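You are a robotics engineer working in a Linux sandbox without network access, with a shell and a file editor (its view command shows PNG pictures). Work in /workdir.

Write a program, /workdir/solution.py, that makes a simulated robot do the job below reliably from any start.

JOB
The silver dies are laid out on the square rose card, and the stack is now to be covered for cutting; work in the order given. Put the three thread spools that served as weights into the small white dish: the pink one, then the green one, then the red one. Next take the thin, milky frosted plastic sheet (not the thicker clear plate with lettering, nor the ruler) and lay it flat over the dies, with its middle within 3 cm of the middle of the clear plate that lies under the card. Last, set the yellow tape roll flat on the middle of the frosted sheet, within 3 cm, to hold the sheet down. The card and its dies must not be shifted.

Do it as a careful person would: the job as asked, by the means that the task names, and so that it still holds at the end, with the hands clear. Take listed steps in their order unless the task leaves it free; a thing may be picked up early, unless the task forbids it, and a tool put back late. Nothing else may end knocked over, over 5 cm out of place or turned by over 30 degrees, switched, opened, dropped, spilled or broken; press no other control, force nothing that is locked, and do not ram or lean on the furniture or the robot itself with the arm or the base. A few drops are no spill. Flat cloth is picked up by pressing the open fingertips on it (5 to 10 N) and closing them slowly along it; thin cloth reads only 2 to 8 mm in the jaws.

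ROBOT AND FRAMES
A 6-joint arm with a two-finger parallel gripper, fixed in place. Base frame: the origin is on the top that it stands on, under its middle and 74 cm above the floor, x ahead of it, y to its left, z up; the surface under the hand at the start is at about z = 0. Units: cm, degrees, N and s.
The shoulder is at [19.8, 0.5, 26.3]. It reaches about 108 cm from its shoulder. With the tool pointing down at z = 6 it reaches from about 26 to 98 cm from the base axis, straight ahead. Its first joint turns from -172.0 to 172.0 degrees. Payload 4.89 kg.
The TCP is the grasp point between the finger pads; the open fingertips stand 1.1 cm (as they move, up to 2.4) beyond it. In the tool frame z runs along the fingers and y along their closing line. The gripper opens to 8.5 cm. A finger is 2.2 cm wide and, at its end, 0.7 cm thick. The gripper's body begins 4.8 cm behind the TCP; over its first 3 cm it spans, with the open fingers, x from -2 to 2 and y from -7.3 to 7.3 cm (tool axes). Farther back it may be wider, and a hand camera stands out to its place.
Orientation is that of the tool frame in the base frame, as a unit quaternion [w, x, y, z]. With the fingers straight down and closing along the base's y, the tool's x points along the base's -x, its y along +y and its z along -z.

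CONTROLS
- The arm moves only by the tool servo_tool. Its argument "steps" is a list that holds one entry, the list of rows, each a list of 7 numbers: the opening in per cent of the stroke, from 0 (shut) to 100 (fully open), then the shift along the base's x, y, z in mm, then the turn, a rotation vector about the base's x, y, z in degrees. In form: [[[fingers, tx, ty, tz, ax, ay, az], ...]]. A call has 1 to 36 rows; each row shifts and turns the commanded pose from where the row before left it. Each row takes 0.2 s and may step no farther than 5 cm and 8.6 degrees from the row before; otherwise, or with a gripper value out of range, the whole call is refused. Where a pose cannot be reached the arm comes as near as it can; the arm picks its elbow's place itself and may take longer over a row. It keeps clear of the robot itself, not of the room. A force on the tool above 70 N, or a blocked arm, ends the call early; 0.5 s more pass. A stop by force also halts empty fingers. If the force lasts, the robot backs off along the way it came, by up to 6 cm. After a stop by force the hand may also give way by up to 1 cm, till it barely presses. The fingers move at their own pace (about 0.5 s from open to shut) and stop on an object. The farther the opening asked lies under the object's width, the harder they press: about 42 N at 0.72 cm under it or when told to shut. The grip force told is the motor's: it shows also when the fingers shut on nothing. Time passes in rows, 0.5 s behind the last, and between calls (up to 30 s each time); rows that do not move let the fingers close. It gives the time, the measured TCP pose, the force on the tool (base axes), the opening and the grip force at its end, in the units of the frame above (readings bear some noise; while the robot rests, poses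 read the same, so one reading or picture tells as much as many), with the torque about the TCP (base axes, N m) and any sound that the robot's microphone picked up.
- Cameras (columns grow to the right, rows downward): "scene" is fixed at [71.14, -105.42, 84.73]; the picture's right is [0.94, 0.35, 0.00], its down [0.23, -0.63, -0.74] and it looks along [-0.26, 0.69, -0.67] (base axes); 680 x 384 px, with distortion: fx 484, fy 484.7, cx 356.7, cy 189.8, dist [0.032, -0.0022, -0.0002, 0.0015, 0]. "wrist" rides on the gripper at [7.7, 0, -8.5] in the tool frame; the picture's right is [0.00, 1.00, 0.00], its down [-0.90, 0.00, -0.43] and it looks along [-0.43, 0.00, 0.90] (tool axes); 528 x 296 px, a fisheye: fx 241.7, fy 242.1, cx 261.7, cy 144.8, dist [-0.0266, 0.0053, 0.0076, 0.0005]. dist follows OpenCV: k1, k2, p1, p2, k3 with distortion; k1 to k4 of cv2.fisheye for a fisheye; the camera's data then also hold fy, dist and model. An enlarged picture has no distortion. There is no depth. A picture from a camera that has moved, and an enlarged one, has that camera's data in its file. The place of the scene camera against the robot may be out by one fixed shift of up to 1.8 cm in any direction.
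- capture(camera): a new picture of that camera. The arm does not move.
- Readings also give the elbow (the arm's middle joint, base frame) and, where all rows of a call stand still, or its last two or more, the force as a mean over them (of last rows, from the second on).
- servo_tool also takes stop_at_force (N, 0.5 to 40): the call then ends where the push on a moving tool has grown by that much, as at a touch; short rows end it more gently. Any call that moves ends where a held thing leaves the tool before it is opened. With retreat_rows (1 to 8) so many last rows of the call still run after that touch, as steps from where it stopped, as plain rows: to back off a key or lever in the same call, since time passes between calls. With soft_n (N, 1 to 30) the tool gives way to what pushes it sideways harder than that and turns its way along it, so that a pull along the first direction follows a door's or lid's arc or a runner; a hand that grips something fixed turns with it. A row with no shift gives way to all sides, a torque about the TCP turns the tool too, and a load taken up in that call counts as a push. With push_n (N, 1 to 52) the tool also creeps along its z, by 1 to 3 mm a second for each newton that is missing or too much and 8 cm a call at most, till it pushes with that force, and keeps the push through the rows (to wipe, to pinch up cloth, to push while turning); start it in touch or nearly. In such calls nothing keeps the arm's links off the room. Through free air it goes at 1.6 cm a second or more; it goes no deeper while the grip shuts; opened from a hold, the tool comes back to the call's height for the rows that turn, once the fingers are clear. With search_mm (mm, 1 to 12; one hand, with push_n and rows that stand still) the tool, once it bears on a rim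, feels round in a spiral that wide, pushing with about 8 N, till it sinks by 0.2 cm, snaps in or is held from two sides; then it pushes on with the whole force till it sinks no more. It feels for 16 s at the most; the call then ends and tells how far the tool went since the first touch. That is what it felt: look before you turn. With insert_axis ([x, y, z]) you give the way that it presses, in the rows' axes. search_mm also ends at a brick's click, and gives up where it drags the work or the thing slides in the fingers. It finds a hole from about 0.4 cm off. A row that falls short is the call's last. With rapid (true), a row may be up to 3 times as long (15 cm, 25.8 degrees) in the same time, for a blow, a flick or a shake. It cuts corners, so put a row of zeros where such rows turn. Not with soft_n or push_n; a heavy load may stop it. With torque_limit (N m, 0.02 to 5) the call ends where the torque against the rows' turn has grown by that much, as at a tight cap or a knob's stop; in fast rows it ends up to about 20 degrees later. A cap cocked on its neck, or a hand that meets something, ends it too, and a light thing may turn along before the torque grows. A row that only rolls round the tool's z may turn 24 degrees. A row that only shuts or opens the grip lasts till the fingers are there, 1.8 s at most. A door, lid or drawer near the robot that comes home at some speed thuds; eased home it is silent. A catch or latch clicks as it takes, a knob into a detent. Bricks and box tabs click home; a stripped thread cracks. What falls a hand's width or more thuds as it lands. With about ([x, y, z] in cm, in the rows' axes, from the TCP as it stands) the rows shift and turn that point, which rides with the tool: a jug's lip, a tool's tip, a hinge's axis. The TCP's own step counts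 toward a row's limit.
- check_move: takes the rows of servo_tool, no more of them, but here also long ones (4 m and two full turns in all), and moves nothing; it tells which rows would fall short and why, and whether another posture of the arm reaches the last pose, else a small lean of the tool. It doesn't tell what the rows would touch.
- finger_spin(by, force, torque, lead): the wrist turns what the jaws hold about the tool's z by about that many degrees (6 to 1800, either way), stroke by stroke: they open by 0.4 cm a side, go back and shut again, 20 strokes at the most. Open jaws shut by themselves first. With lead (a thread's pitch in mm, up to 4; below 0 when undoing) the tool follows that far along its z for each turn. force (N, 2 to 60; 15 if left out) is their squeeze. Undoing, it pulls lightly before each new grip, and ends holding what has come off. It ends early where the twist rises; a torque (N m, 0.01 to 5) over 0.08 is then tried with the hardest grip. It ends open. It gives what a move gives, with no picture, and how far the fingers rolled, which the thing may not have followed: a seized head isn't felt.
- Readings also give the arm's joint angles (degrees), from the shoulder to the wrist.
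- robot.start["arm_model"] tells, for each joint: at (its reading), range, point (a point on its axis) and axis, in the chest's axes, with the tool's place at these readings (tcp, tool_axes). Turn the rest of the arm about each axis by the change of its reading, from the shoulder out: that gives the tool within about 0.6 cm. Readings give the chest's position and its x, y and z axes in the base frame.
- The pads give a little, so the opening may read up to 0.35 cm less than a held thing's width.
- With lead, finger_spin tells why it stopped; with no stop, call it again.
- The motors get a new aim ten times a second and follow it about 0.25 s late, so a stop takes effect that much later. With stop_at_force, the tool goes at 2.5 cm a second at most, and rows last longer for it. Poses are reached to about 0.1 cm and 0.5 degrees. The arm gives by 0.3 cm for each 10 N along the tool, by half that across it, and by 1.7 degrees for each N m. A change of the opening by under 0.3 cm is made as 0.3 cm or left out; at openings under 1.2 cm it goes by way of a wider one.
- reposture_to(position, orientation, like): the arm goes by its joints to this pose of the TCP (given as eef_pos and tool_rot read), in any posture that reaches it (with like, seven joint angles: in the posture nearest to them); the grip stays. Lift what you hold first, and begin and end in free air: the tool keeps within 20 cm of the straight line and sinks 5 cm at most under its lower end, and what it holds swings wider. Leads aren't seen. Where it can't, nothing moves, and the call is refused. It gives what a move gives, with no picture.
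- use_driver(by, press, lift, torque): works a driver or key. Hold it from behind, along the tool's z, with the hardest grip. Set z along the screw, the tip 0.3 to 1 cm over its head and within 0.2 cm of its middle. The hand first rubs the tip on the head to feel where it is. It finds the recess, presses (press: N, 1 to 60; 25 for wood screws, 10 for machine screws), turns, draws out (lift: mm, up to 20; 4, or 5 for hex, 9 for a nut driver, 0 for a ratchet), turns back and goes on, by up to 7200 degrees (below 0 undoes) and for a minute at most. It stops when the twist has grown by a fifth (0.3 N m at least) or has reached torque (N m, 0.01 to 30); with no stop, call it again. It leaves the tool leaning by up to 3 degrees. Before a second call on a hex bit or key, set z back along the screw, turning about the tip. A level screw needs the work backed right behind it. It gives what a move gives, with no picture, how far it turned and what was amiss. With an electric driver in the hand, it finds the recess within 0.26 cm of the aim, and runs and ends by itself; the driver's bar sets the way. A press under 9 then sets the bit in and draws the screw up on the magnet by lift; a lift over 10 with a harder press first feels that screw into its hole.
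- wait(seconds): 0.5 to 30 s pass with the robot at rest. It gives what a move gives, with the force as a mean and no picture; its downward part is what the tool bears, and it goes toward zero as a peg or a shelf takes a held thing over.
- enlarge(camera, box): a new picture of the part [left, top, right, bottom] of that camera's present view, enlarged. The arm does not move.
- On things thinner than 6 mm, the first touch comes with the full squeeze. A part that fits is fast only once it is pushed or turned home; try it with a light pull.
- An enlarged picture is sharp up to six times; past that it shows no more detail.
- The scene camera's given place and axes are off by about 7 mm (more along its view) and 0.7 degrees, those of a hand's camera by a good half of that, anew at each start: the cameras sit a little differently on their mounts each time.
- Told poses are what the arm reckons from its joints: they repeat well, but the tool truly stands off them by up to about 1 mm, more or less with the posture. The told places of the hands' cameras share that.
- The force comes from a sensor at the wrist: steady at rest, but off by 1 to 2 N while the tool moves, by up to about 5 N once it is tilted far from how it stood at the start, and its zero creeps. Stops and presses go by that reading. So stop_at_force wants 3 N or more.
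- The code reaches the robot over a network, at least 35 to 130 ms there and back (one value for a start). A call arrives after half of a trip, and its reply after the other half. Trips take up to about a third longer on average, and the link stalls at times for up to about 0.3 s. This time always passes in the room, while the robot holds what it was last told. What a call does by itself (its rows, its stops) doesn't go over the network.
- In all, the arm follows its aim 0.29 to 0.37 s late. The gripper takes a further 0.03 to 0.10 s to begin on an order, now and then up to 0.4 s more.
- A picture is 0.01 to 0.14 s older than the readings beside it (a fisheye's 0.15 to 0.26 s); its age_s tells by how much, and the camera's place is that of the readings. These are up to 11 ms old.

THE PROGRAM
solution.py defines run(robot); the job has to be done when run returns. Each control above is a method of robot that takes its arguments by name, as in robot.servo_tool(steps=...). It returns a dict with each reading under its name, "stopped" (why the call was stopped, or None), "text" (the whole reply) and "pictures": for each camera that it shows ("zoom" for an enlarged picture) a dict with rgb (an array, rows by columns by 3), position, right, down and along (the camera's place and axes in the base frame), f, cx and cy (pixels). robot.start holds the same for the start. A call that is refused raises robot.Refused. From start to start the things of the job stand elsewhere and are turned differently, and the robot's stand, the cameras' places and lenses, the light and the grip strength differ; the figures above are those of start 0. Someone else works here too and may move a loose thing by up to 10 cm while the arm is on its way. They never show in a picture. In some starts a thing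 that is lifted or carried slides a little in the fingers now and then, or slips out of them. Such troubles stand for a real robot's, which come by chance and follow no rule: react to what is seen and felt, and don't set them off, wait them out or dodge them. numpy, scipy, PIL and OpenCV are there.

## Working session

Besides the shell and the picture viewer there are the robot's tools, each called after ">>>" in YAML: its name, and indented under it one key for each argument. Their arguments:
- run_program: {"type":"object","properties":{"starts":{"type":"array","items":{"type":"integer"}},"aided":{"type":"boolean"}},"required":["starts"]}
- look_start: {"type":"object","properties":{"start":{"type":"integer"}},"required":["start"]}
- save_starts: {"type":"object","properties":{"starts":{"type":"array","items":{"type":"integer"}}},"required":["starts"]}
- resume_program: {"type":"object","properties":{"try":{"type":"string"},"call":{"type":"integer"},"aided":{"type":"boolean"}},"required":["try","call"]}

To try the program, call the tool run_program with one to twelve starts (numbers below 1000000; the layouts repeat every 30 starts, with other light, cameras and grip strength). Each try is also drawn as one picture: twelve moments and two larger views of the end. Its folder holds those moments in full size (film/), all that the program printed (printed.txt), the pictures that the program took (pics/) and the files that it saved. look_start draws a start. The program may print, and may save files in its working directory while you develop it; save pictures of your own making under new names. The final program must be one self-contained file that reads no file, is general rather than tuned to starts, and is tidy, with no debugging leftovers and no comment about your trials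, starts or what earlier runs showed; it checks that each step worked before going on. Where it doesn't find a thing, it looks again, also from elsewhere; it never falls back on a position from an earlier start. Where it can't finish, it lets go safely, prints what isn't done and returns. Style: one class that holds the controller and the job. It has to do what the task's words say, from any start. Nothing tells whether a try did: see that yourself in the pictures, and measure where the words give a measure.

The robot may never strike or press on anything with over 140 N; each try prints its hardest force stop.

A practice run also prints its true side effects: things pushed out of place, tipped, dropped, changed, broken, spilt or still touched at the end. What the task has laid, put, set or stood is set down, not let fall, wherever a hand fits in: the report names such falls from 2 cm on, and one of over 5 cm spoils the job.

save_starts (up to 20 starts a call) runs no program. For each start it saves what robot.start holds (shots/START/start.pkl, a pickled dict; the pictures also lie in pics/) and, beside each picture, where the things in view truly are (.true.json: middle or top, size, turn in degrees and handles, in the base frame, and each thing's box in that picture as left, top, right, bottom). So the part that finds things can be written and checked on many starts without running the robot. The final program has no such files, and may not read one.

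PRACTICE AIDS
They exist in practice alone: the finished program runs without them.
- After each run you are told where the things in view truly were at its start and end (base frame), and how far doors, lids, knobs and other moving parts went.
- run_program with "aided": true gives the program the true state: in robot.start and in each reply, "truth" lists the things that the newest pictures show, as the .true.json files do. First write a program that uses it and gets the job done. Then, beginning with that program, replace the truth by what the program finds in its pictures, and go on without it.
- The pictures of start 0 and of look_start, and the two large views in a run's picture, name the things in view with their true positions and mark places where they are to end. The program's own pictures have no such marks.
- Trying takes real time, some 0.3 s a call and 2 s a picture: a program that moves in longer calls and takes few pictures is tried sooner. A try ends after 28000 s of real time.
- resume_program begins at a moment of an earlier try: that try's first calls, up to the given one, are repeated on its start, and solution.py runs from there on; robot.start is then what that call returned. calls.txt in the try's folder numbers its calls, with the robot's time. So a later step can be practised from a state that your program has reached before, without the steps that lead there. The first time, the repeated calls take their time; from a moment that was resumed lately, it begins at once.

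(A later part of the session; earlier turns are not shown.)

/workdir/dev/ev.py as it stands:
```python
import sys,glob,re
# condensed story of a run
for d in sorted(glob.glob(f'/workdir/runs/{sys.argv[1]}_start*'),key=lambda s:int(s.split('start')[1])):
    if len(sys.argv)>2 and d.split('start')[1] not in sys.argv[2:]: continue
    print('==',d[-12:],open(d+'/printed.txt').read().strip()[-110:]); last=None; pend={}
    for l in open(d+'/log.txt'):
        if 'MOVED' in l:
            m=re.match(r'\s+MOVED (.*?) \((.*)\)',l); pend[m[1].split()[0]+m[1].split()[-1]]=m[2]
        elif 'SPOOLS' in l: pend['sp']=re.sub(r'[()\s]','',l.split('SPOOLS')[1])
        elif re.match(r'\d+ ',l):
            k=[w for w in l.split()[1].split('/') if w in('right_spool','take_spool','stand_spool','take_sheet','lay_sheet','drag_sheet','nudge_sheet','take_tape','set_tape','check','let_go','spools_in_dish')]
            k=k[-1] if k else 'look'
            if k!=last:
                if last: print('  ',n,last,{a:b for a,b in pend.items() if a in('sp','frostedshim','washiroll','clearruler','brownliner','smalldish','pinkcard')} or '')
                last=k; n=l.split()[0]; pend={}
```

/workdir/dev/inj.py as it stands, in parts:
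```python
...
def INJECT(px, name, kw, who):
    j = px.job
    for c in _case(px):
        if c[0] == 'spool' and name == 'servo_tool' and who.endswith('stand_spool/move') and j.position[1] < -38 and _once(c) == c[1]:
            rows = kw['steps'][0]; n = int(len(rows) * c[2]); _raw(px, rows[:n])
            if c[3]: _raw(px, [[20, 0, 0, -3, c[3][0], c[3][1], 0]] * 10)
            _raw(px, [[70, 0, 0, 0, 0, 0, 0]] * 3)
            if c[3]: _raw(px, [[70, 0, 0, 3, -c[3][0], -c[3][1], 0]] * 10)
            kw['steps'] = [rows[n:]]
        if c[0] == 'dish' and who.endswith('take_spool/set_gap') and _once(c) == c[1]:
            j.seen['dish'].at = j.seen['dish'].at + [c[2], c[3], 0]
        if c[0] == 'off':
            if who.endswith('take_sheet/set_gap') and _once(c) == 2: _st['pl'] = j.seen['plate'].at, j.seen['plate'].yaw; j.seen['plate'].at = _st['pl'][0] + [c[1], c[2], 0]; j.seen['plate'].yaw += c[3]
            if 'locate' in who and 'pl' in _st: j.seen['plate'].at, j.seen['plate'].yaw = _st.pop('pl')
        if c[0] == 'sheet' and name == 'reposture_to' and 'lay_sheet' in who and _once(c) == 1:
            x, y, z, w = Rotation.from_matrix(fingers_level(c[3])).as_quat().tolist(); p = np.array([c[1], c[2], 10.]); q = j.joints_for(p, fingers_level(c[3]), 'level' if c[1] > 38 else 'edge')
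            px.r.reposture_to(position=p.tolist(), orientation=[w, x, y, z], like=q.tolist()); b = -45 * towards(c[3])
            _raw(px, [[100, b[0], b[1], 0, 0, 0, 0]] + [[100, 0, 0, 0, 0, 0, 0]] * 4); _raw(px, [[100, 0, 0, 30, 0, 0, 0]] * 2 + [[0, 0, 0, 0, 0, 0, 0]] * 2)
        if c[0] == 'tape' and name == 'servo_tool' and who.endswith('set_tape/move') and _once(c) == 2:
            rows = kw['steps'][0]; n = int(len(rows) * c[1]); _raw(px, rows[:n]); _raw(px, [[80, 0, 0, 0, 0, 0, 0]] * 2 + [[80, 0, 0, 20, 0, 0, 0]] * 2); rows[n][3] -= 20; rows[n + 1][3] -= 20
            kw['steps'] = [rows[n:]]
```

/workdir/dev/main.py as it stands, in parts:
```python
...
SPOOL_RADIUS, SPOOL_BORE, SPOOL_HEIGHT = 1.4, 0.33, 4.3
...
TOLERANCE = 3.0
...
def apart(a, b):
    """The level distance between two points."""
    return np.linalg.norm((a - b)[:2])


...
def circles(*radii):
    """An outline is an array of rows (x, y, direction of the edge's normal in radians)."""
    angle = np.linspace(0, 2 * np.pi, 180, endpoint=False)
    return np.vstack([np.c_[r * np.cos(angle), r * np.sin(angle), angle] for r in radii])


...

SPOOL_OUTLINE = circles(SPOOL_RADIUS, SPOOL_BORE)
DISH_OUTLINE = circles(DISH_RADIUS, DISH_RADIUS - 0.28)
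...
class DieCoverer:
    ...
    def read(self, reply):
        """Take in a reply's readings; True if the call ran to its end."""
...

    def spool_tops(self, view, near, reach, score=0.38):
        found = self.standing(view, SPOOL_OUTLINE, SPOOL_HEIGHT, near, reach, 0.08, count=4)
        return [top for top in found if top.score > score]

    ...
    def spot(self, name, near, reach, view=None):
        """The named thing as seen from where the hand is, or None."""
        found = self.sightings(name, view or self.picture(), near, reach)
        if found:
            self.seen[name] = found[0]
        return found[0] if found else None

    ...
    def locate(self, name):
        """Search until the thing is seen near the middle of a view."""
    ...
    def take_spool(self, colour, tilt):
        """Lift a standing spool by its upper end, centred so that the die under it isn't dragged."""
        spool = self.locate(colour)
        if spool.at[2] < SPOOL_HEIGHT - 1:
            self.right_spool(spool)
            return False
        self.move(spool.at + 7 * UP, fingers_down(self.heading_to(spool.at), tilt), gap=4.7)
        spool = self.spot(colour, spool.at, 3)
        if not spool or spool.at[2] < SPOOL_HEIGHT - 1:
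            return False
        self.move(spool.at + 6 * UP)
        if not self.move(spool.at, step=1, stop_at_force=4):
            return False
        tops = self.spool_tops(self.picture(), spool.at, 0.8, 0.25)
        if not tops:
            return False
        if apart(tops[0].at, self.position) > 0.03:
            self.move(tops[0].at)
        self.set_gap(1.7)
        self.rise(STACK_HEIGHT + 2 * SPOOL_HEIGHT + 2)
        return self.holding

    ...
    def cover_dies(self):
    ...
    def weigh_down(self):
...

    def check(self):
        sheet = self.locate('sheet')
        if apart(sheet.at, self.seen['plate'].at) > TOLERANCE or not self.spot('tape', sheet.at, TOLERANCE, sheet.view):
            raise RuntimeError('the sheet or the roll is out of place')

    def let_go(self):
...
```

```bash
cd /workdir/dev && python3 - <<'E'
s=open('main.py').read()
def rep(a,b):
    global s
    assert s.count(a)==1,(s.count(a),a)
    s=s.replace(a,b)
rep("SPOOL_OUTLINE = circles(SPOOL_RADIUS, SPOOL_BORE)","SPOOL_OUTLINE = circles(SPOOL_RADIUS, SPOOL_RADIUS, SPOOL_BORE)  # the rim counts twice: one end has no bore")
rep("score=0.38):","score=0.4):")
rep("spool.at, 0.8, 0.25)","spool.at, 0.8, 0.28)")
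rep('''    def check(self):
        sheet = self.locate('sheet')
        if apart(sheet.at, self.seen['plate'].at) > TOLERANCE or not self.spot('tape', sheet.at, TOLERANCE, sheet.view):
            raise RuntimeError('the sheet or the roll is out of place')
''','''    def check(self):
        """Look at the sheet and the roll once more, and mend what has shifted."""
        self.cover_dies()
        self.weigh_down()
''')
open('main.py','w').write(s)
E
sed -i 's/_raw(px, \[\[100, b\[0\], b\[1\], 0, 0, 0, 0\]\] + \[\[100, 0, 0, 0, 0, 0, 0\]\] \* 4)/_raw(px, [[100, 0, 0, 0, 0, 0, 0]] * 2 + [[100, b[0], b[1], 0, 0, 0, 0]] * 2 + [[100, 0, 0, 0, 0, 0, 0]] * 4)/' inj.py; grep -c "b\[1\], 0, 0, 0, 0\]\] \* 2" inj.py
cat > cases.py <<'E'
CASES = {66.6: [('sheet', 32, -57, 0)],
         64.0: [('spool', 2, .6, (0, 8.4)), ('sheet', 37, -60, -4)],
         75.2: [('sheet', 27, -62, 8), ('tape', .4)],
         84.6: [('sheet', 24, -56, 0)]}
E
cat main.py hook.py inj.py cases.py > ../solution.py; python3 -c "import main"
```

```text
1
```

>>> run_program:
  starts: [30,35,36,40]
  aided: true

```text
start 30: the program ran to its end; ended at 250 s after 140 calls; force stops 0; side effects: none; picture: runs/024_start30/film.png
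truly, at the start (base frame, cm): thread spool middle [62.7, -48.3, 2.8], turned 0.0 degrees; small white dish middle [66.6, -3.5, 1.8], turned -75.0 degrees; thread spool middle [69.1, -50.7, 2.8], turned 0.0 degrees; thread spool middle [66.3, -41.0, 2.8], turned 0.0 degrees; frosted plastic shim middle [22.6, -61.0, 0.0], turned 38.0 degrees; stack of plate, topper and dies top [64.9, -48.2, 0.7], turned -1.0 degrees; washi tape roll middle [88.3, -35.8, 0.8], turned 122.0 degrees; clear grid ruler middle [27.6, -36.5, 0.1], turned 113.0 degrees; blue ball stylus middle [50.8, -20.6, 0.5], turned 3.0 degrees; double rose die middle [60.7, -42.2, 0.6], turned -2.0 degrees; brown non-stick liner middle [61.6, -47.6, 0.0], turned 0.0 degrees; pink silicone mat middle [63.7, -44.2, 0.1], turned 0.0 degrees; rose spray die middle [62.9, -48.0, 0.6], turned -2.0 degrees
truly, at the end (base frame, cm): thread spool middle [68.2, -2.6, 2.9], turned 34.0 degrees; small white dish middle [66.6, -3.5, 1.8], turned -75.0 degrees; thread spool middle [66.6, -5.0, 2.9], turned 66.0 degrees; thread spool middle [65.4, -2.5, 2.9], turned 2.0 degrees; frosted plastic shim middle [67.0, -46.9, 0.7], turned -19.0 degrees; stack of plate, topper and dies top [64.9, -48.2, 0.7], turned -1.0 degrees; washi tape roll middle [67.1, -46.8, 1.5], turned 122.0 degrees; double rose die middle [60.7, -42.2, 0.6], turned -2.0 degrees; low-tack tape piece middle [59.1, -40.5, 0.6], turned 0.0 degrees; single rose die middle [66.5, -40.9, 0.6], turned -2.0 degrees; pink rose topper card middle [64.9, -46.1, 0.6], turned -2.0 degrees; pink silicone mat middle [63.7, -44.2, 0.1], turned 0.0 degrees; rose spray die middle [62.9, -48.0, 0.6], turned -2.0 degrees; brown non-stick liner middle [61.6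, -47.6, 0.0], turned 0.0 degrees; scored cutting plate middle [64.9, -48.2, 0.4], turned -1.0 degrees; rosebud die middle [69.5, -45.7, 0.6], turned -2.0 degrees
truly, parts that move: cutter power button slides from 0 (shut) to 2 (open) mm: -0 at the start, -0 to -0 on the way, -0 at the end
Done.

start 35: the program ran to its end; ended at 275 s after 160 calls; force stops 0; side effects: none; picture: runs/024_start35/film.png
truly, at the start (base frame, cm): thread spool middle [62.7, -48.3, 2.8], turned 0.0 degrees; small white dish middle [64.0, -5.5, 1.8], turned 114.0 degrees; thread spool middle [69.1, -50.7, 2.8], turned 0.0 degrees; thread spool middle [66.3, -41.0, 2.8], turned 0.0 degrees; frosted plastic shim middle [22.6, -61.0, 0.0], turned 38.0 degrees; stack of plate, topper and dies top [64.9, -48.2, 0.7], turned -1.0 degrees; washi tape roll middle [93.5, -41.4, 0.8], turned 31.0 degrees; clear grid ruler middle [27.6, -36.5, 0.1], turned 113.0 degrees; blue ball stylus middle [50.8, -20.6, 0.5], turned 3.0 degrees; double rose die middle [60.7, -42.2, 0.6], turned -2.0 degrees; brown non-stick liner middle [61.6, -47.6, 0.0], turned 0.0 degrees; pink silicone mat middle [63.7, -44.2, 0.1], turned 0.0 degrees; rose spray die middle [62.9, -48.0, 0.6], turned -2.0 degrees; single rose die middle [66.4, -41.0, 0.6], turned -2.0 degrees; pink rose topper card middle [64.9, -46.1, 0.6], turned -2.0 degrees; scored cutting plate middle [64.9, -48.2, 0.4], turned -1.0 degrees
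truly, at the end (base frame, cm): thread spool middle [65.6, -4.8, 2.9], turned 33.0 degrees; small white dish middle [64.0, -5.5, 1.8], turned 114.0 degrees; thread spool middle [64.0, -7.1, 2.9], turned 175.0 degrees; thread spool middle [62.7, -4.5, 2.9], turned -5.0 degrees; frosted plastic shim middle [66.8, -49.0, 0.7], turned -26.0 degrees; stack of plate, topper and dies top [64.9, -48.2, 0.7], turned -1.0 degrees; washi tape roll middle [66.8, -49.2, 1.5], turned 31.0 degrees; double rose die middle [60.7, -42.2, 0.6], turned -2.0 degrees; low-tack tape piece middle [59.1, -40.5, 0.6], turned 0.0 degrees; rose spray die middle [62.8, -48.0, 0.6], turned -2.0 degrees; pink rose topper card middle [64.9, -46.1, 0.6], turned -2.0 degrees; pink silicone mat middle [63.7, -44.2, 0.1], turned 0.0 degrees; brown non-stick liner middle [61.6, -47.6, 0.0], turned 0.0 degrees; single rose die middle [66.4, -41.0, 0.6], turned -2.0 degrees; scored cutting plate middle [64.9, -48.2, 0.4], turned -1.0 degrees; rosebud die middle [69.8, -45.8, 0.6], turned -2.0 degrees
Done.

start 36: the program ran to its end; ended at 253 s after 147 calls; force stops 0; side effects: none; picture: runs/024_start36/film.png
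truly, at the start (base frame, cm): thread spool middle [62.7, -48.3, 2.8], turned 0.0 degrees; small white dish middle [75.2, -17.4, 1.8], turned 87.0 degrees; thread spool middle [69.1, -50.7, 2.8], turned 0.0 degrees; thread spool middle [66.3, -41.0, 2.8], turned 0.0 degrees; frosted plastic shim middle [22.6, -61.0, 0.0], turned 38.0 degrees; stack of plate, topper and dies top [64.9, -48.2, 0.7], turned -1.0 degrees; washi tape roll middle [93.0, -34.7, 0.8], turned 11.0 degrees; clear grid ruler middle [27.6, -36.5, 0.1], turned 113.0 degrees; blue ball stylus middle [50.8, -20.6, 0.5], turned 3.0 degrees; double rose die middle [60.7, -42.2, 0.6], turned -2.0 degrees; brown non-stick liner middle [61.6, -47.6, 0.0], turned 0.0 degrees; pink silicone mat middle [63.7, -44.2, 0.1], turned 0.0 degrees; rose spray die middle [62.9, -48.0, 0.6], turned -2.0 degrees
truly, at the end (base frame, cm): thread spool middle [76.9, -17.0, 2.9], turned 29.0 degrees; small white dish middle [75.2, -17.4, 1.8], turned 87.0 degrees; thread spool middle [74.9, -19.0, 2.9], turned 54.0 degrees; thread spool middle [74.1, -16.4, 2.9], turned -11.0 degrees; frosted plastic shim middle [67.0, -46.8, 0.7], turned -16.0 degrees; stack of plate, topper and dies top [64.9, -48.2, 0.7], turned -1.0 degrees; washi tape roll middle [67.0, -46.8, 1.5], turned 14.0 degrees; double rose die middle [60.7, -42.2, 0.6], turned -2.0 degrees; low-tack tape piece middle [59.1, -40.5, 0.6], turned 0.0 degrees; single rose die middle [66.4, -41.0, 0.6], turned -2.0 degrees; pink rose topper card middle [64.9, -46.1, 0.6], turned -2.0 degrees; pink silicone mat middle [63.7, -44.2, 0.1], turned 0.0 degrees; rose spray die middle [62.9, -48.0, 0.6], turned -2.0 degrees; brown non-stick liner middle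 [61.6, -47.6, 0.0], turned 0.0 degrees; scored cutting plate middle [64.9, -48.2, 0.4], turned -1.0 degrees; rosebud die middle [69.3, -45.7, 0.6], turned -2.0 degrees
Done.

start 40: the program ran to its end; ended at 311 s after 168 calls; force stops 0; side effects: none; picture: runs/024_start40/film.png
truly, at the start (base frame, cm): thread spool middle [62.7, -48.3, 2.8], turned 0.0 degrees; small white dish middle [84.6, -8.9, 1.8], turned 67.0 degrees; thread spool middle [69.1, -50.7, 2.8], turned 0.0 degrees; thread spool middle [66.3, -41.0, 2.8], turned 0.0 degrees; frosted plastic shim middle [22.6, -61.0, 0.0], turned 38.0 degrees; stack of plate, topper and dies top [64.9, -48.2, 0.7], turned -1.0 degrees; washi tape roll middle [90.9, -51.5, 0.8], turned -39.0 degrees; clear grid ruler middle [27.6, -36.5, 0.1], turned 113.0 degrees; blue ball stylus middle [50.8, -20.6, 0.5], turned 3.0 degrees; double rose die middle [60.7, -42.2, 0.6], turned -2.0 degrees
truly, at the end (base frame, cm): thread spool middle [86.4, -8.3, 2.9], turned 36.0 degrees; small white dish middle [84.7, -8.8, 1.8], turned 67.0 degrees; thread spool middle [84.6, -10.5, 2.9], turned 62.0 degrees; thread spool middle [83.5, -7.8, 2.9], turned 4.0 degrees; frosted plastic shim middle [65.4, -48.0, 0.7], turned -2.0 degrees; stack of plate, topper and dies top [64.9, -48.2, 0.7], turned -1.0 degrees; washi tape roll middle [65.5, -48.1, 1.5], turned -40.0 degrees; double rose die middle [60.7, -42.2, 0.6], turned -2.0 degrees; low-tack tape piece middle [59.1, -40.5, 0.6], turned 0.0 degrees; rose spray die middle [62.9, -48.0, 0.6], turned -2.0 degrees; pink rose topper card middle [64.9, -46.1, 0.6], turned -2.0 degrees; pink silicone mat middle [63.7, -44.2, 0.1],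 turned 0.0 degrees; single rose die middle [66.5, -40.9, 0.6], turned -2.0 degrees; brown non-stick liner middle [61.6, -47.6, 0.0], turned 0.0 degrees; scored cutting plate middle [64.9, -48.2, 0.4], turned -1.0 degrees; rosebud die middle [69.8, -45.8, 0.6], turned -2.0 degrees
truly, parts that move: cutter power button slides from 0 (shut) to 2 (open) mm: -0 at the start, -0 to -0 on the way, -0 at the end; cutter pause button slides from 0 (shut) to 2 (open) mm: -0 at the start, -0 to -0 on the way, -0 at the end; cutter reverse button slides from 0 (shut) to 2 (open) mm: -0 at the start, -0 to -0 on the way, -0 at the end
Done.
```

```bash
cd /workdir/dev && python3 ev.py 024 | grep -v -E "spool" | cut -c1-220; for s in 30 35; do awk '/cover_dies/{f=1} f' ../runs/024_start$s/log.txt | grep -E "INJ|MOVED frosted|lay_sheet" | cut -c1-150 | head -22; done
```

```text
== /024_start30 Done.
   1 look {'sp': '[[62.7,-48.3,2.8],0,[69.1,-50.7,2.8],0,[66.3,-41.0,2.8],0]'}
   80 look 
   86 take_sheet {'frostedshim': '[25.7, -51.9, 10.0], 38.0, 0'}
   93 lay_sheet {'frostedshim': '[68.9, -47.6, 0.7], -18.0, 0'}
   101 look 
   104 nudge_sheet {'frostedshim': '[67.0, -46.9, 0.7], -19.0, 0'}
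   110 look 
   117 take_tape 
   124 set_tape {'washiroll': '[67.1, -46.8, 1.5], 122.0, 0'}
   130 look 
== /024_start35 Done.
   1 look {'sp': '[[62.7,-48.3,2.8],0,[69.1,-50.7,2.8],0,[66.3,-41.0,2.8],0]'}
   97 look 
   102 take_sheet {'frostedshim': '[25.7, -52.0, 10.1], 38.0, 0'}
   109 lay_sheet {'frostedshim': '[70.8, -50.8, 0.7], -25.0, 0'}
   117 look 
   120 nudge_sheet {'frostedshim': '[66.8, -49.0, 0.7], -26.0, 0'}
   126 look 
   133 take_tape {'washiroll': '[93.5, -41.3, 0.8], 31.0, 0'}
   140 set_tape {'washiroll': '[66.8, -49.2, 1.5], 31.0, 0'}
   146 look 
== /024_start36 Done.
   1 look {'sp': '[[62.7,-48.3,2.8],0,[69.1,-50.7,2.8],0,[66.3,-41.0,2.8],0]'}
   72 look 
   76 take_sheet {'frostedshim': '[25.6, -52.0, 10.0], 38.0, 0'}
   83 lay_sheet {'frostedshim': '[68.4, -47.2, 0.7], -16.0, 0'}
   91 look 
   94 nudge_sheet {'frostedshim': '[67.0, -46.8, 0.7], -16.0, 0'}
   100 look 
   107 take_tape 
   114 set_tape {'washiroll': '[82.5, -39.7, 0.8], 13.0, 0'}
   116 look 
   122 take_tape {'washiroll': '[82.4, -39.7, 0.8], 14.0, 0'}
   129 set_tape {'washiroll': '[67.0, -46.8, 1.5], 14.0, 0'}
   135 look 
== /024_start40 Done.
   1 look {'sp': '[[62.7,-48.3,2.8],0,[69.1,-50.7,2.8],0,[66.3,-41.0,2.8],0]'}
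   72 look 
   100 take_sheet {'frostedshim': '[25.7, -51.9, 10.1], 38.0, 0'}
   107 lay_sheet {'frostedshim': '[24.1, -46.2, 0.2], -2.0, 1'}
   109 look {'clearruler': '[27.6, -36.6, 0.1], 113.0, 0'}
   115 drag_sheet {'frostedshim': '[23.4, -60.7, 0.0], 30.0, 0'}
   120 look 
   124 take_sheet {'frostedshim': '[26.5, -51.6, 10.2], 30.0, 0'}
   131 lay_sheet {'frostedshim': '[65.4, -48.0, 0.7], -2.0, 0'}
   139 look 
   145 take_tape {'washiroll': '[90.9, -51.5, 0.8], -40.0, 0'}
   152 set_tape {'washiroll': '[65.5, -48.1, 1.5], -40.0, 0'}
   158 look 
      MOVED frosted plastic shim ([22.6, -61.0, 0.1], 38.0, 0)
      MOVED frosted plastic shim ([22.6, -60.9, 4.1], 38.0, 0)
      MOVED frosted plastic shim ([25.7, -51.9, 10.0], 38.0, 0)
   INJ [22.95, -57.03, 9.98] 8.53 None
   INJ [22.98, -57.05, 15.96] 0.07 None
93 _run_code/cover_dies/lay_sheet/swing 162.8 p [57.41, -56.93, 11.99] F [1.2, 1.2, 2.8] gap 0.07 
      MOVED frosted plastic shim ([68.7, -47.8, 11.5], -18.0, 3)
94 cover_dies/lay_sheet/move 165.0 p [57.79, -56.91, 8.37] F [2.2, 2.3, 3.6] gap 0.07 
      MOVED frosted plastic shim ([68.4, -47.8, 4.5], -19.0, 19)
95 cover_dies/lay_sheet/move 167.0 p [57.87, -56.97, 5.5] F [2.0, 1.9, 3.3] gap 0.07 
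      MOVED frosted plastic shim ([68.8, -47.8, 2.8], -18.0, 17)
96 cover_dies/lay_sheet 168.9 p [57.98, -56.89, 5.84] F [2.0, 2.4, 2.3] gap 1.48 
      MOVED frosted plastic shim ([68.8, -47.8, 2.6], -18.0, 14)
97 cover_dies/lay_sheet 171.7 p [58.61, -57.14, 5.92] F [1.6, 2.1, 2.6] gap 5.05 
      MOVED frosted plastic shim ([68.9, -47.7, 1.8], -18.0, 8)
98 cover_dies/lay_sheet 174.2 p [58.7, -57.01, 4.66] F [1.6, 1.6, 2.9] gap 5.05 
      MOVED frosted plastic shim ([68.9, -47.6, 0.7], -18.0, 0)
99 cover_dies/lay_sheet/move 179.6 p [54.13, -56.77, 4.71] F [2.4, 1.9, 2.8] gap 5.05 
100 cover_dies/lay_sheet/move 182.0 p [51.63, -56.73, 19.0] F [2.3, 2.0, 1.9] gap 5.05 
      MOVED frosted plastic shim ([67.0, -46.9, 0.7], -19.0, 0)
      MOVED frosted plastic shim ([22.6, -61.0, 0.1], 38.0, 0)
      MOVED frosted plastic shim ([22.6, -60.9, 4.0], 38.0, 1)
      MOVED frosted plastic shim ([25.7, -52.0, 10.1], 38.0, 0)
   INJ [28.01, -59.36, 9.99] 8.48 None
   INJ [28.0, -59.39, 16.03] 0.08 None
109 _run_code/cover_dies/lay_sheet/swing 186.8 p [57.4, -56.68, 12.01] F [-0.1, -1.9, 0.3] gap 0.08 
      MOVED frosted plastic shim ([70.5, -50.9, 12.0], -27.0, 0)
110 cover_dies/lay_sheet/move 188.9 p [57.79, -56.62, 8.38] F [0.0, -1.1, 0.8] gap 0.08 
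      MOVED frosted plastic shim ([70.2, -50.9, 4.4], -28.0, 18)
111 cover_dies/lay_sheet/move 190.9 p [57.86, -56.78, 5.55] F [-0.4, -1.4, 2.1] gap 0.16 
      MOVED frosted plastic shim ([70.6, -51.0, 2.6], -27.0, 12)
112 cover_dies/lay_sheet 192.1 p [57.95, -56.77, 5.82] F [0.1, -1.5, -0.3] gap 1.48 
      MOVED frosted plastic shim ([70.6, -51.0, 2.4], -27.0, 10)
113 cover_dies/lay_sheet 194.8 p [58.63, -56.86, 5.91] F [-0.4, -1.4, 0.6] gap 5.04 
      MOVED frosted plastic shim ([70.9, -50.8, 1.6], -27.0, 6)
114 cover_dies/lay_sheet 197.2 p [58.69, -56.85, 4.69] F [0.1, -1.1, 0.4] gap 5.04 
      MOVED frosted plastic shim ([70.8, -50.8, 0.9], -27.0, 4)
115 cover_dies/lay_sheet/move 202.5 p [54.13, -56.58, 4.67] F [0.4, -0.5, 0.2] gap 5.04 
      MOVED frosted plastic shim ([70.8, -50.8, 0.7], -25.0, 0)
116 cover_dies/lay_sheet/move 204.9 p [51.62, -56.57, 19.02] F [0.2, -1.2, -0.4] gap 5.04 
      MOVED frosted plastic shim ([66.8, -49.0, 0.7], -26.0, 0)
```

```bash
cd /workdir/dev && cat main.py hook.py > ../solution.py
```

```text
(no output)
```

>>> run_program:
  starts: [45,46,47,48,49,50,51,52,53,54,55,56]
  aided: true

```text
start 45: the program ran to its end; ended at 221 s after 140 calls; force stops 0; side effects: none; picture: runs/025_start45/film.png
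truly, at the start (base frame, cm): thread spool middle [67.7, -48.3, 2.8], turned 0.0 degrees; small white dish middle [92.6, -20.5, 1.8], turned 99.0 degrees; thread spool middle [74.1, -50.7, 2.8], turned 0.0 degrees; thread spool middle [71.3, -41.0, 2.8], turned 0.0 degrees; frosted plastic shim middle [27.6, -61.0, 0.0], turned 38.0 degrees; stack of plate, topper and dies top [69.9, -48.2, 0.7], turned -1.0 degrees; washi tape roll middle [93.3, -41.6, 0.8], turned 156.0 degrees; blue ball stylus middle [55.8, -20.6, 0.5], turned 3.0 degrees; clear grid ruler middle [32.6, -36.5, 0.1], turned 113.0 degrees; double rose die middle [65.7, -42.2, 0.6], turned -2.0 degrees; pink silicone mat middle [68.7, -44.2, 0.1], turned 0.0 degrees; single rose die middle [71.4, -41.0, 0.6], turned -2.0 degrees; brown non-stick liner middle [66.6, -47.6, 0.0], turned 0.0 degrees; rose spray die middle [67.9, -48.0, 0.6], turned -2.0 degrees; pink rose topper card middle [69.9, -46.1, 0.6], turned -2.0 degrees; scored cutting plate middle [69.9, -48.2, 0.4], turned -1.0 degrees
truly, at the end (base frame, cm): thread spool middle [94.4, -19.9, 2.9], turned 22.0 degrees; small white dish middle [92.7, -20.5, 1.8], turned 99.0 degrees; thread spool middle [92.6, -22.1, 2.9], turned 61.0 degrees; thread spool middle [91.6, -19.4, 2.9], turned -11.0 degrees; frosted plastic shim middle [69.4, -48.0, 0.7], turned -3.0 degrees; stack of plate, topper and dies top [69.9, -48.2, 0.7], turned -1.0 degrees; washi tape roll middle [69.4, -48.1, 1.5], turned 162.0 degrees; low-tack tape piece middle [64.1, -40.5, 0.6], turned 0.0 degrees; double rose die middle [65.7, -42.2, 0.6], turned -2.0 degrees; rose spray die middle [67.9, -48.1, 0.6], turned -2.0 degrees; pink rose topper card middle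 [69.9, -46.1, 0.6], turned -2.0 degrees; pink silicone mat middle [68.7, -44.2, 0.1], turned 0.0 degrees; brown non-stick liner middle [66.6, -47.6, 0.0], turned 0.0 degrees; single rose die middle [71.4, -41.0, 0.6], turned -2.0 degrees; scored cutting plate middle [69.9, -48.2, 0.4], turned -1.0 degrees; rosebud die middle [74.8, -45.8, 0.6], turned -2.0 degrees
Done.

start 46: the program ran to its end; ended at 205 s after 118 calls; force stops 0; side effects: none; picture: runs/025_start46/film.png
truly, at the start (base frame, cm): thread spool middle [62.7, -48.3, 2.8], turned 0.0 degrees; small white dish middle [82.4, -9.2, 1.8], turned 133.0 degrees; thread spool middle [69.1, -50.7, 2.8], turned 0.0 degrees; thread spool middle [66.3, -41.0, 2.8], turned 0.0 degrees; frosted plastic shim middle [22.6, -61.0, 0.0], turned 38.0 degrees; stack of plate, topper and dies top [64.9, -48.2, 0.7], turned -1.0 degrees; washi tape roll middle [94.1, -54.5, 0.8], turned -126.0 degrees; smooth top plate middle [-5.5, -58.5, 0.2], turned 89.0 degrees; cutter power button middle [-19.4, -42.3, 11.9], slid to -0.0 (shut 0.0, open 0.2); clear grid ruler middle [27.6, -36.5, 0.1], turned 113.0 degrees
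truly, at the end (base frame, cm): thread spool middle [84.1, -8.5, 2.9], turned 32.0 degrees; small white dish middle [82.5, -9.2, 1.8], turned 133.0 degrees; thread spool middle [82.4, -10.9, 2.9], turned 66.0 degrees; thread spool middle [81.2, -8.3, 2.9], turned -3.0 degrees; frosted plastic shim middle [64.8, -48.2, 0.7], turned -2.0 degrees; stack of plate, topper and dies top [64.9, -48.2, 0.7], turned -1.0 degrees; washi tape roll middle [64.8, -48.5, 1.5], turned -127.0 degrees; double rose die middle [60.7, -42.2, 0.6], turned -2.0 degrees; low-tack tape piece middle [59.1, -40.5, 0.6], turned 0.0 degrees; rose spray die middle [62.9, -48.0, 0.6], turned -2.0 degrees; pink rose topper card middle [64.9, -46.1, 0.6], turned -2.0 degrees; pink silicone mat middle [63.7, -44.2, 0.1], turned 0.0 degrees; brown non-stick liner middle [61.6, -47.6, 0.0], turned 0.0 degrees; single rose die middle [66.4, -41.1, 0.6], turned -2.0 degrees; scored cutting plate middle [64.9, -48.2, 0.4], turned -1.0 degrees; rosebud die middle [69.8, -45.8, 0.6], turned -2.0 degrees
truly, parts that move: cutter power button slides from 0 (shut) to 2 (open) mm: -0 at the start, -0 to -0 on the way, -0 at the end
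Done.

start 47: the program ran to its end; ended at 194 s after 118 calls; force stops 0; side effects: none; picture: runs/025_start47/film.png
truly, at the start (base frame, cm): thread spool middle [57.7, -48.3, 2.8], turned 0.0 degrees; small white dish middle [75.5, 2.0, 1.8], turned -111.0 degrees; thread spool middle [64.1, -50.7, 2.8], turned 0.0 degrees; thread spool middle [61.3, -41.0, 2.8], turned 0.0 degrees; frosted plastic shim middle [17.6, -61.0, 0.0], turned 38.0 degrees; stack of plate, topper and dies top [59.9, -48.2, 0.7], turned -1.0 degrees; washi tape roll middle [86.1, -36.2, 0.8], turned 127.0 degrees; clear grid ruler middle [22.6, -36.5, 0.1], turned 113.0 degrees; smooth top plate middle [-10.5, -58.5, 0.2], turned 89.0 degrees
truly, at the end (base frame, cm): thread spool middle [77.0, 2.9, 2.9], turned 40.0 degrees; small white dish middle [75.5, 2.0, 1.8], turned -111.0 degrees; thread spool middle [75.7, 0.4, 2.9], turned 73.0 degrees; thread spool middle [74.2, 2.8, 2.9], turned 8.0 degrees; frosted plastic shim middle [60.9, -48.8, 0.7], turned -4.0 degrees; stack of plate, topper and dies top [59.9, -48.2, 0.7], turned -1.0 degrees; washi tape roll middle [60.8, -48.9, 1.5], turned 128.0 degrees; double rose die middle [55.7, -42.2, 0.6], turned -2.0 degrees; low-tack tape piece middle [54.1, -40.5, 0.6], turned 0.0 degrees; rose spray die middle [57.9, -48.0, 0.6], turned -2.0 degrees; pink rose topper card middle [59.9, -46.1, 0.6], turned -2.0 degrees; pink silicone mat middle [58.7, -44.2, 0.1], turned 0.0 degrees; brown non-stick liner middle [56.6, -47.6, 0.0], turned 0.0 degrees; single rose die middle [61.5, -40.9, 0.6], turned -2.0 degrees; scored cutting plate middle [59.9, -48.2, 0.4], turned -1.0 degrees; rosebud die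 middle [64.8, -45.8, 0.6], turned -2.0 degrees
Done.

start 48: the program ran to its end; ended at 194 s after 121 calls; force stops 0; side effects: none; picture: runs/025_start48/film.png
truly, at the start (base frame, cm): thread spool middle [62.7, -48.3, 2.8], turned 0.0 degrees; small white dish middle [70.8, -2.1, 1.8], turned -63.0 degrees; thread spool middle [69.1, -50.7, 2.8], turned 0.0 degrees; thread spool middle [66.3, -41.0, 2.8], turned 0.0 degrees; frosted plastic shim middle [22.6, -61.0, 0.0], turned 38.0 degrees; stack of plate, topper and dies top [64.9, -48.2, 0.7], turned -1.0 degrees; washi tape roll middle [93.1, -39.0, 0.8], turned 136.0 degrees; cutter power button middle [-19.4, -42.3, 11.9], slid to -0.0 (shut 0.0, open 0.2); clear grid ruler middle [27.6, -36.5, 0.1], turned 113.0 degrees; cutter pause button middle [-19.4, -38.8, 11.9], slid to -0.0 (shut 0.0, open 0.2); cutter reverse button middle [-19.4, -35.2, 11.9], slid to -0.0 (shut 0.0, open 0.2); smooth top plate middle [-5.5, -58.5, 0.2], turned 89.0 degrees; die cutting machine middle [-18.0, -36.5, 6.1], turned 0.0 degrees
truly, at the end (base frame, cm): thread spool middle [72.3, -1.4, 2.9], turned 40.0 degrees; small white dish middle [70.8, -2.1, 1.8], turned -63.0 degrees; thread spool middle [70.7, -3.8, 2.9], turned 69.0 degrees; thread spool middle [69.4, -1.3, 2.9], turned 3.0 degrees; frosted plastic shim middle [64.7, -48.5, 0.7], turned -2.0 degrees; stack of plate, topper and dies top [64.9, -48.2, 0.7], turned -1.0 degrees; washi tape roll middle [64.6, -48.7, 1.5], turned 132.0 degrees; double rose die middle [60.7, -42.2, 0.6], turned -2.0 degrees; low-tack tape piece middle [59.1, -40.6, 0.6], turned 0.0 degrees; rose spray die middle [62.9, -48.2, 0.6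], turned -2.0 degrees; pink rose topper card middle [64.9, -46.1, 0.6], turned -2.0 degrees; pink silicone mat middle [63.7, -44.2, 0.1], turned 0.0 degrees; brown non-stick liner middle [61.6, -47.6, 0.0], turned 0.0 degrees; single rose die middle [66.4, -41.1, 0.6], turned -2.0 degrees; scored cutting plate middle [64.9, -48.2, 0.4], turned -1.0 degrees; rosebud die middle [69.8, -45.8, 0.6], turned -2.0 degrees
truly, parts that move: cutter power button slides from 0 (shut) to 2 (open) mm: -0 at the start, -0 to -0 on the way, -0 at the end; cutter pause button slides from 0 (shut) to 2 (open) mm: -0 at the start, -0 to -0 on the way, -0 at the end; cutter reverse button slides from 0 (shut) to 2 (open) mm: -0 at the start, -0 to -0 on the way, -0 at the end
Done.

start 49: the program ran to its end; ended at 193 s after 118 calls; force stops 0; side effects: none; picture: runs/025_start49/film.png
truly, at the start (base frame, cm): thread spool middle [62.7, -48.3, 2.8], turned 0.0 degrees; small white dish middle [69.1, -14.4, 1.8], turned 149.0 degrees; thread spool middle [69.1, -50.7, 2.8], turned 0.0 degrees; thread spool middle [66.3, -41.0, 2.8], turned 0.0 degrees; frosted plastic shim middle [22.6, -61.0, 0.0], turned 38.0 degrees; stack of plate, topper and dies top [64.9, -48.2, 0.7], turned -1.0 degrees; washi tape roll middle [92.0, -55.4, 0.8], turned -140.0 degrees; clear grid ruler middle [27.6, -36.5, 0.1], turned 113.0 degrees; low-tack tape piece middle [59.1, -40.5, 0.6], turned 0.0 degrees; double rose die middle [60.7, -42.2, 0.6], turned -2.0 degrees; brown non-stick liner middle [61.6, -47.6, 0.0], turned 0.0 degrees; rose spray die middle [62.9, -48.0, 0.6], turned -2.0 degrees; blue ball stylus middle [50.8, -20.6, 0.5], turned 3.0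 degrees; pink silicone mat middle [63.7, -44.2, 0.1], turned 0.0 degrees; pink rose topper card middle [64.9, -46.1, 0.6], turned -2.0 degrees; scored cutting plate middle [64.9, -48.2, 0.4], turned -1.0 degrees
truly, at the end (base frame, cm): thread spool middle [70.8, -13.9, 2.9], turned 26.0 degrees; small white dish middle [69.1, -14.4, 1.8], turned 149.0 degrees; thread spool middle [68.9, -16.0, 2.9], turned 56.0 degrees; thread spool middle [68.0, -13.3, 2.9], turned -17.0 degrees; frosted plastic shim middle [65.4, -48.0, 0.7], turned -1.0 degrees; stack of plate, topper and dies top [64.9, -48.2, 0.7], turned -1.0 degrees; washi tape roll middle [65.4, -48.1, 1.5], turned -140.0 degrees; double rose die middle [60.7, -42.2, 0.6], turned -2.0 degrees; low-tack tape piece middle [59.1, -40.5, 0.6], turned 0.0 degrees; rose spray die middle [62.9, -48.1, 0.6], turned -2.0 degrees; pink rose topper card middle [64.9, -46.1, 0.6], turned -2.0 degrees; pink silicone mat middle [63.7, -44.2, 0.1], turned 0.0 degrees; single rose die middle [66.5, -40.9, 0.6], turned -2.0 degrees; brown non-stick liner middle [61.6, -47.6, 0.0], turned 0.0 degrees; scored cutting plate middle [64.9, -48.2, 0.4], turned -1.0 degrees; rosebud die middle [69.8, -45.8, 0.6], turned -2.0 degrees
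truly, parts that move: cutter power button slides from 0 (shut) to 2 (open) mm: -0 at the start, -0 to -0 on the way, -0 at the end; cutter pause button slides from 0 (shut) to 2 (open) mm: -0 at the start, -0 to -0 on the way, -0 at the end
Done.

start 50: the program ran to its end; ended at 286 s after 162 calls; force stops 0; side effects: none; picture: runs/025_start50/film.png
truly, at the start (base frame, cm): thread spool middle [62.7, -48.3, 2.8], turned 0.0 degrees; small white dish middle [71.1, -3.0, 1.8], turned 59.0 degrees; thread spool middle [69.1, -50.7, 2.8], turned 0.0 degrees; thread spool middle [66.3, -41.0, 2.8], turned 0.0 degrees; frosted plastic shim middle [22.6, -61.0, 0.0], turned 38.0 degrees; stack of plate, topper and dies top [64.9, -48.2, 0.7], turned -1.0 degrees; washi tape roll middle [89.2, -43.9, 0.8], turned -124.0 degrees; clear grid ruler middle [27.6, -36.5, 0.1], turned 113.0 degrees; double rose die middle [60.7, -42.2, 0.6], turned -2.0 degrees; brown non-stick liner middle [61.6, -47.6, 0.0], turned 0.0 degrees; blue ball stylus middle [50.8, -20.6, 0.5], turned 3.0 degrees; rose spray die middle [62.9, -48.0, 0.6], turned -2.0 degrees; pink silicone mat middle [63.7, -44.2, 0.1], turned 0.0 degrees; pink rose topper card middle [64.9, -46.1, 0.6], turned -2.0 degrees; scored cutting plate middle [64.9, -48.2, 0.4], turned -1.0 degrees; single rose die middle [66.4, -41.0, 0.6], turned -2.0 degrees
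truly, at the end (base frame, cm): thread spool middle [72.6, -2.2, 2.9], turned 36.0 degrees; small white dish middle [71.1, -3.0, 1.8], turned 59.0 degrees; thread spool middle [70.9, -4.7, 2.9], turned 66.0 degrees; thread spool middle [69.6, -2.1, 2.9], turned -4.0 degrees; frosted plastic shim middle [64.9, -48.4, 0.7], turned -2.0 degrees; stack of plate, topper and dies top [64.9, -48.2, 0.7], turned -1.0 degrees; washi tape roll middle [64.9, -48.4, 1.5], turned -125.0 degrees; double rose die middle [60.7, -42.2, 0.6], turned -2.0 degrees; low-tack tape piece middle [59.1, -40.5, 0.6], turned 0.0 degrees; rose spray die middle [62.9, -48.0, 0.6], turned -2.0 degrees; pink rose topper card middle [64.9, -46.1, 0.6], turned -2.0 degrees; pink silicone mat middle [63.7, -44.2, 0.1], turned 0.0 degrees; brown non-stick liner middle [61.6, -47.6, 0.0], turned 0.0 degrees; single rose die middle [66.5, -40.9, 0.6], turned -2.0 degrees; scored cutting plate middle [64.9, -48.2, 0.4], turned -1.0 degrees; rosebud die middle [69.8, -45.8, 0.6], turned -2.0 degrees
Done.

start 51: the program ran to its end; ended at 323 s after 182 calls; force stops 0; side effects: none; picture: runs/025_start51/film.png
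truly, at the start (base frame, cm): thread spool middle [57.7, -48.3, 2.8], turned 0.0 degrees; small white dish middle [88.4, -23.3, 1.8], turned -77.0 degrees; thread spool middle [64.1, -50.7, 2.8], turned 0.0 degrees; thread spool middle [61.3, -41.0, 2.8], turned 0.0 degrees; frosted plastic shim middle [17.6, -61.0, 0.0], turned 38.0 degrees; stack of plate, topper and dies top [59.9, -48.2, 0.7], turned -1.0 degrees; washi tape roll middle [84.3, -49.4, 0.8], turned 167.0 degrees; blue ball stylus middle [45.8, -20.6, 0.5], turned 3.0 degrees
truly, at the end (base frame, cm): thread spool middle [90.2, -22.9, 2.9], turned 22.0 degrees; small white dish middle [88.5, -23.3, 1.8], turned -78.0 degrees; thread spool middle [88.1, -24.9, 2.9], turned 55.0 degrees; thread spool middle [87.5, -22.2, 2.9], turned -9.0 degrees; frosted plastic shim middle [60.9, -48.9, 0.7], turned -5.0 degrees; stack of plate, topper and dies top [59.9, -48.2, 0.7], turned -1.0 degrees; washi tape roll middle [60.9, -48.9, 1.5], turned 167.0 degrees; double rose die middle [55.7, -42.2, 0.6], turned -2.0 degrees; low-tack tape piece middle [54.1, -40.5, 0.6], turned 0.0 degrees; rose spray die middle [57.9, -48.1, 0.6], turned -2.0 degrees; pink rose topper card middle [59.9, -46.1, 0.6], turned -2.0 degrees; pink silicone mat middle [58.7, -44.2, 0.1], turned 0.0 degrees; single rose die middle [61.4, -41.0, 0.6], turned -2.0 degrees; brown non-stick liner middle [56.6, -47.6, 0.0], turned 0.0 degrees; scored cutting plate middle [59.9, -48.2, 0.4], turned -1.0 degrees; rosebud die middle [64.8, -45.8, 0.6], turned -2.0 degrees
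Done.

start 52: the program ran to its end; ended at 197 s after 117 calls; force stops 0; side effects: none; picture: runs/025_start52/film.png
truly, at the start (base frame, cm): thread spool middle [62.7, -48.3, 2.8], turned 0.0 degrees; small white dish middle [64.8, -14.6, 1.8], turned 176.0 degrees; thread spool middle [69.1, -50.7, 2.8], turned 0.0 degrees; thread spool middle [66.3, -41.0, 2.8], turned 0.0 degrees; frosted plastic shim middle [22.6, -61.0, 0.0], turned 38.0 degrees; stack of plate, topper and dies top [64.9, -48.2, 0.7], turned -1.0 degrees; washi tape roll middle [92.0, -41.5, 0.8], turned -79.0 degrees; blue ball stylus middle [50.8, -20.6, 0.5], turned 3.0 degrees
truly, at the end (base frame, cm): thread spool middle [66.5, -14.1, 2.9], turned 31.0 degrees; small white dish middle [64.8, -14.6, 1.8], turned 176.0 degrees; thread spool middle [64.5, -16.2, 2.9], turned 58.0 degrees; thread spool middle [63.7, -13.3, 2.9], turned -10.0 degrees; frosted plastic shim middle [65.7, -48.6, 0.7], turned -7.0 degrees; stack of plate, topper and dies top [64.9, -48.2, 0.7], turned -1.0 degrees; washi tape roll middle [66.0, -48.5, 1.5], turned -80.0 degrees; double rose die middle [60.7, -42.2, 0.6], turned -2.0 degrees; low-tack tape piece middle [59.1, -40.5, 0.6], turned 0.0 degrees; rose spray die middle [62.9, -48.0, 0.6], turned -2.0 degrees; pink rose topper card middle [64.9, -46.1, 0.6], turned -2.0 degrees; pink silicone mat middle [63.7, -44.2, 0.1], turned 0.0 degrees; single rose die middle [66.5, -40.9, 0.6], turned -2.0 degrees; brown non-stick liner middle [61.6, -47.6, 0.0], turned 0.0 degrees; scored cutting plate middle [64.9, -48.2, 0.4], turned -1.0 degrees; rosebud die middle [69.8, -45.8, 0.6], turned -2.0 degrees
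Done.

start 53: the program ran to its end; ended at 199 s after 118 calls; force stops 0; side effects: none; picture: runs/025_start53/film.png
truly, at the start (base frame, cm): thread spool middle [62.7, -48.3, 2.8], turned 0.0 degrees; small white dish middle [77.2, 1.3, 1.8], turned 76.0 degrees; thread spool middle [69.1, -50.7, 2.8], turned 0.0 degrees; thread spool middle [66.3, -41.0, 2.8], turned 0.0 degrees; frosted plastic shim middle [22.6, -61.0, 0.0], turned 38.0 degrees; stack of plate, topper and dies top [64.9, -48.2, 0.7], turned -1.0 degrees; washi tape roll middle [93.2, -52.3, 0.8], turned -84.0 degrees; blue ball stylus middle [50.8, -20.6, 0.5], turned 3.0 degrees
truly, at the end (base frame, cm): thread spool middle [78.9, 2.2, 2.9], turned 45.0 degrees; small white dish middle [77.3, 1.4, 1.8], turned 76.0 degrees; thread spool middle [77.4, -0.3, 2.9], turned 78.0 degrees; thread spool middle [76.1, 2.3, 2.9], turned -1.0 degrees; frosted plastic shim middle [65.3, -48.1, 0.7], turned -2.0 degrees; stack of plate, topper and dies top [64.9, -48.2, 0.7], turned -1.0 degrees; washi tape roll middle [65.7, -48.2, 1.5], turned -88.0 degrees; double rose die middle [60.7, -42.2, 0.6], turned -2.0 degrees; low-tack tape piece middle [59.1, -40.5, 0.6], turned 0.0 degrees; rose spray die middle [62.9, -48.0, 0.6], turned -2.0 degrees; pink rose topper card middle [64.9, -46.1, 0.6], turned -2.0 degrees; pink silicone mat middle [63.7, -44.2, 0.1], turned 0.0 degrees; single rose die middle [66.4, -41.0, 0.6], turned -2.0 degrees; brown non-stick liner middle [61.6, -47.6, 0.0], turned 0.0 degrees; scored cutting plate middle [64.9, -48.2, 0.4], turned -1.0 degrees; rosebud die middle [69.8, -45.8, 0.6], turned -2.0 degrees
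Done.

start 54: the program ran to its end; ended at 197 s after 116 calls; force stops 0; side effects: none; picture: runs/025_start54/film.png
truly, at the start (base frame, cm): thread spool middle [62.7, -48.3, 2.8], turned 0.0 degrees; small white dish middle [62.1, -3.8, 1.8], turned -17.0 degrees; thread spool middle [69.1, -50.7, 2.8], turned 0.0 degrees; thread spool middle [66.3, -41.0, 2.8], turned 0.0 degrees; frosted plastic shim middle [22.6, -61.0, 0.0], turned 38.0 degrees; stack of plate, topper and dies top [64.9, -48.2, 0.7], turned -1.0 degrees; washi tape roll middle [88.0, -45.3, 0.8], turned 124.0 degrees; blue ball stylus middle [50.8, -20.6, 0.5], turned 3.0 degrees; clear grid ruler middle [27.6, -36.5, 0.1], turned 113.0 degrees; low-tack tape piece middle [59.1, -40.5, 0.6], turned 0.0 degrees; double rose die middle [60.7, -42.2, 0.6], turned -2.0 degrees
truly, at the end (base frame, cm): thread spool middle [63.7, -3.1, 2.9], turned 39.0 degrees; small white dish middle [62.1, -3.8, 1.8], turned -17.0 degrees; thread spool middle [62.0, -5.5, 2.9], turned 65.0 degrees; thread spool middle [60.7, -2.9, 2.9], turned 0.0 degrees; frosted plastic shim middle [66.0, -48.6, 0.7], turned -7.0 degrees; stack of plate, topper and dies top [64.9, -48.2, 0.7], turned -1.0 degrees; washi tape roll middle [66.1, -48.6, 1.5], turned 125.0 degrees; double rose die middle [60.7, -42.2, 0.6], turned -2.0 degrees; low-tack tape piece middle [59.1, -40.5, 0.6], turned 0.0 degrees; rose spray die middle [62.9, -48.0, 0.6], turned -2.0 degrees; pink rose topper card middle [64.9, -46.1, 0.6], turned -2.0 degrees; pink silicone mat middle [63.7, -44.2, 0.1], turned 0.0 degrees; single rose die middle [66.5, -40.9, 0.6], turned -2.0 degrees; brown non-stick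 liner middle [61.6, -47.6, 0.0], turned 0.0 degrees; scored cutting plate middle [64.9, -48.2, 0.4], turned -1.0 degrees; rosebud die middle [69.8, -45.8, 0.6], turned -2.0 degrees
Done.

start 55: the program ran to its end; ended at 225 s after 131 calls; force stops 0; side effects: none; picture: runs/025_start55/film.png
truly, at the start (base frame, cm): thread spool middle [62.7, -48.3, 2.8], turned 0.0 degrees; small white dish middle [93.9, -8.2, 1.8], turned -77.0 degrees; thread spool middle [69.1, -50.7, 2.8], turned 0.0 degrees; thread spool middle [66.3, -41.0, 2.8], turned 0.0 degrees; frosted plastic shim middle [22.6, -61.0, 0.0], turned 38.0 degrees; stack of plate, topper and dies top [64.9, -48.2, 0.7], turned -1.0 degrees; washi tape roll middle [95.8, -47.5, 0.8], turned -90.0 degrees; smooth top plate middle [-5.5, -58.5, 0.2], turned 89.0 degrees; clear grid ruler middle [27.6, -36.5, 0.1], turned 113.0 degrees
truly, at the end (base frame, cm): thread spool middle [95.6, -7.5, 2.9], turned 26.0 degrees; small white dish middle [94.0, -8.2, 1.8], turned -77.0 degrees; thread spool middle [94.1, -9.9, 2.9], turned 65.0 degrees; thread spool middle [92.8, -7.3, 2.9], turned -1.0 degrees; frosted plastic shim middle [64.6, -48.1, 0.7], turned -2.0 degrees; stack of plate, topper and dies top [64.9, -48.2, 0.7], turned -1.0 degrees; washi tape roll middle [64.9, -48.1, 1.5], turned -90.0 degrees; double rose die middle [60.7, -42.2, 0.6], turned -2.0 degrees; low-tack tape piece middle [59.1, -40.5, 0.6], turned 0.0 degrees; rose spray die middle [62.9, -48.0, 0.6], turned -2.0 degrees; pink rose topper card middle [64.9, -46.1, 0.6], turned -2.0 degrees; pink silicone mat middle [63.7, -44.2, 0.1], turned 0.0 degrees; brown non-stick liner middle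 [61.6, -47.6, 0.0], turned 0.0 degrees; single rose die middle [66.4, -41.0, 0.6], turned -2.0 degrees; scored cutting plate middle [64.9, -48.2, 0.4], turned -1.0 degrees; rosebud die middle [69.8, -45.8, 0.6], turned -2.0 degrees
Done.

start 56: the program ran to its end; ended at 196 s after 121 calls; force stops 0; side effects: none; picture: runs/025_start56/film.png
truly, at the start (base frame, cm): thread spool middle [57.7, -48.3, 2.8], turned 0.0 degrees; small white dish middle [64.6, -1.0, 1.8], turned -13.0 degrees; thread spool middle [64.1, -50.7, 2.8], turned 0.0 degrees; thread spool middle [61.3, -41.0, 2.8], turned 0.0 degrees; frosted plastic shim middle [17.6, -61.0, 0.0], turned 38.0 degrees; stack of plate, topper and dies top [59.9, -48.2, 0.7], turned -1.0 degrees; washi tape roll middle [84.9, -51.6, 0.8], turned -168.0 degrees; clear grid ruler middle [22.6, -36.5, 0.1], turned 113.0 degrees; smooth top plate middle [-10.5, -58.5, 0.2], turned 89.0 degrees
truly, at the end (base frame, cm): thread spool middle [66.2, 0.0, 2.9], turned 34.0 degrees; small white dish middle [64.7, -0.9, 1.8], turned -15.0 degrees; thread spool middle [64.9, -2.4, 2.9], turned 70.0 degrees; thread spool middle [63.4, 0.0, 2.9], turned 11.0 degrees; frosted plastic shim middle [60.2, -47.7, 0.7], turned -3.0 degrees; stack of plate, topper and dies top [59.9, -48.2, 0.7], turned -1.0 degrees; washi tape roll middle [60.5, -47.6, 1.5], turned -167.0 degrees; double rose die middle [55.7, -42.2, 0.6], turned -2.0 degrees; low-tack tape piece middle [54.1, -40.5, 0.6], turned 0.0 degrees; single rose die middle [61.5, -40.9, 0.6], turned -2.0 degrees; pink rose topper card middle [59.9, -46.1, 0.6], turned -2.0 degrees; pink silicone mat middle [58.7, -44.2,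 0.1], turned 0.0 degrees; rose spray die middle [57.9, -48.1, 0.6], turned -2.0 degrees; brown non-stick liner middle [56.6, -47.6, 0.0], turned 0.0 degrees; scored cutting plate middle [59.9, -48.2, 0.4], turned -1.0 degrees; rosebud die middle [64.8, -45.8, 0.6], turned -2.0 degrees
Done.
```

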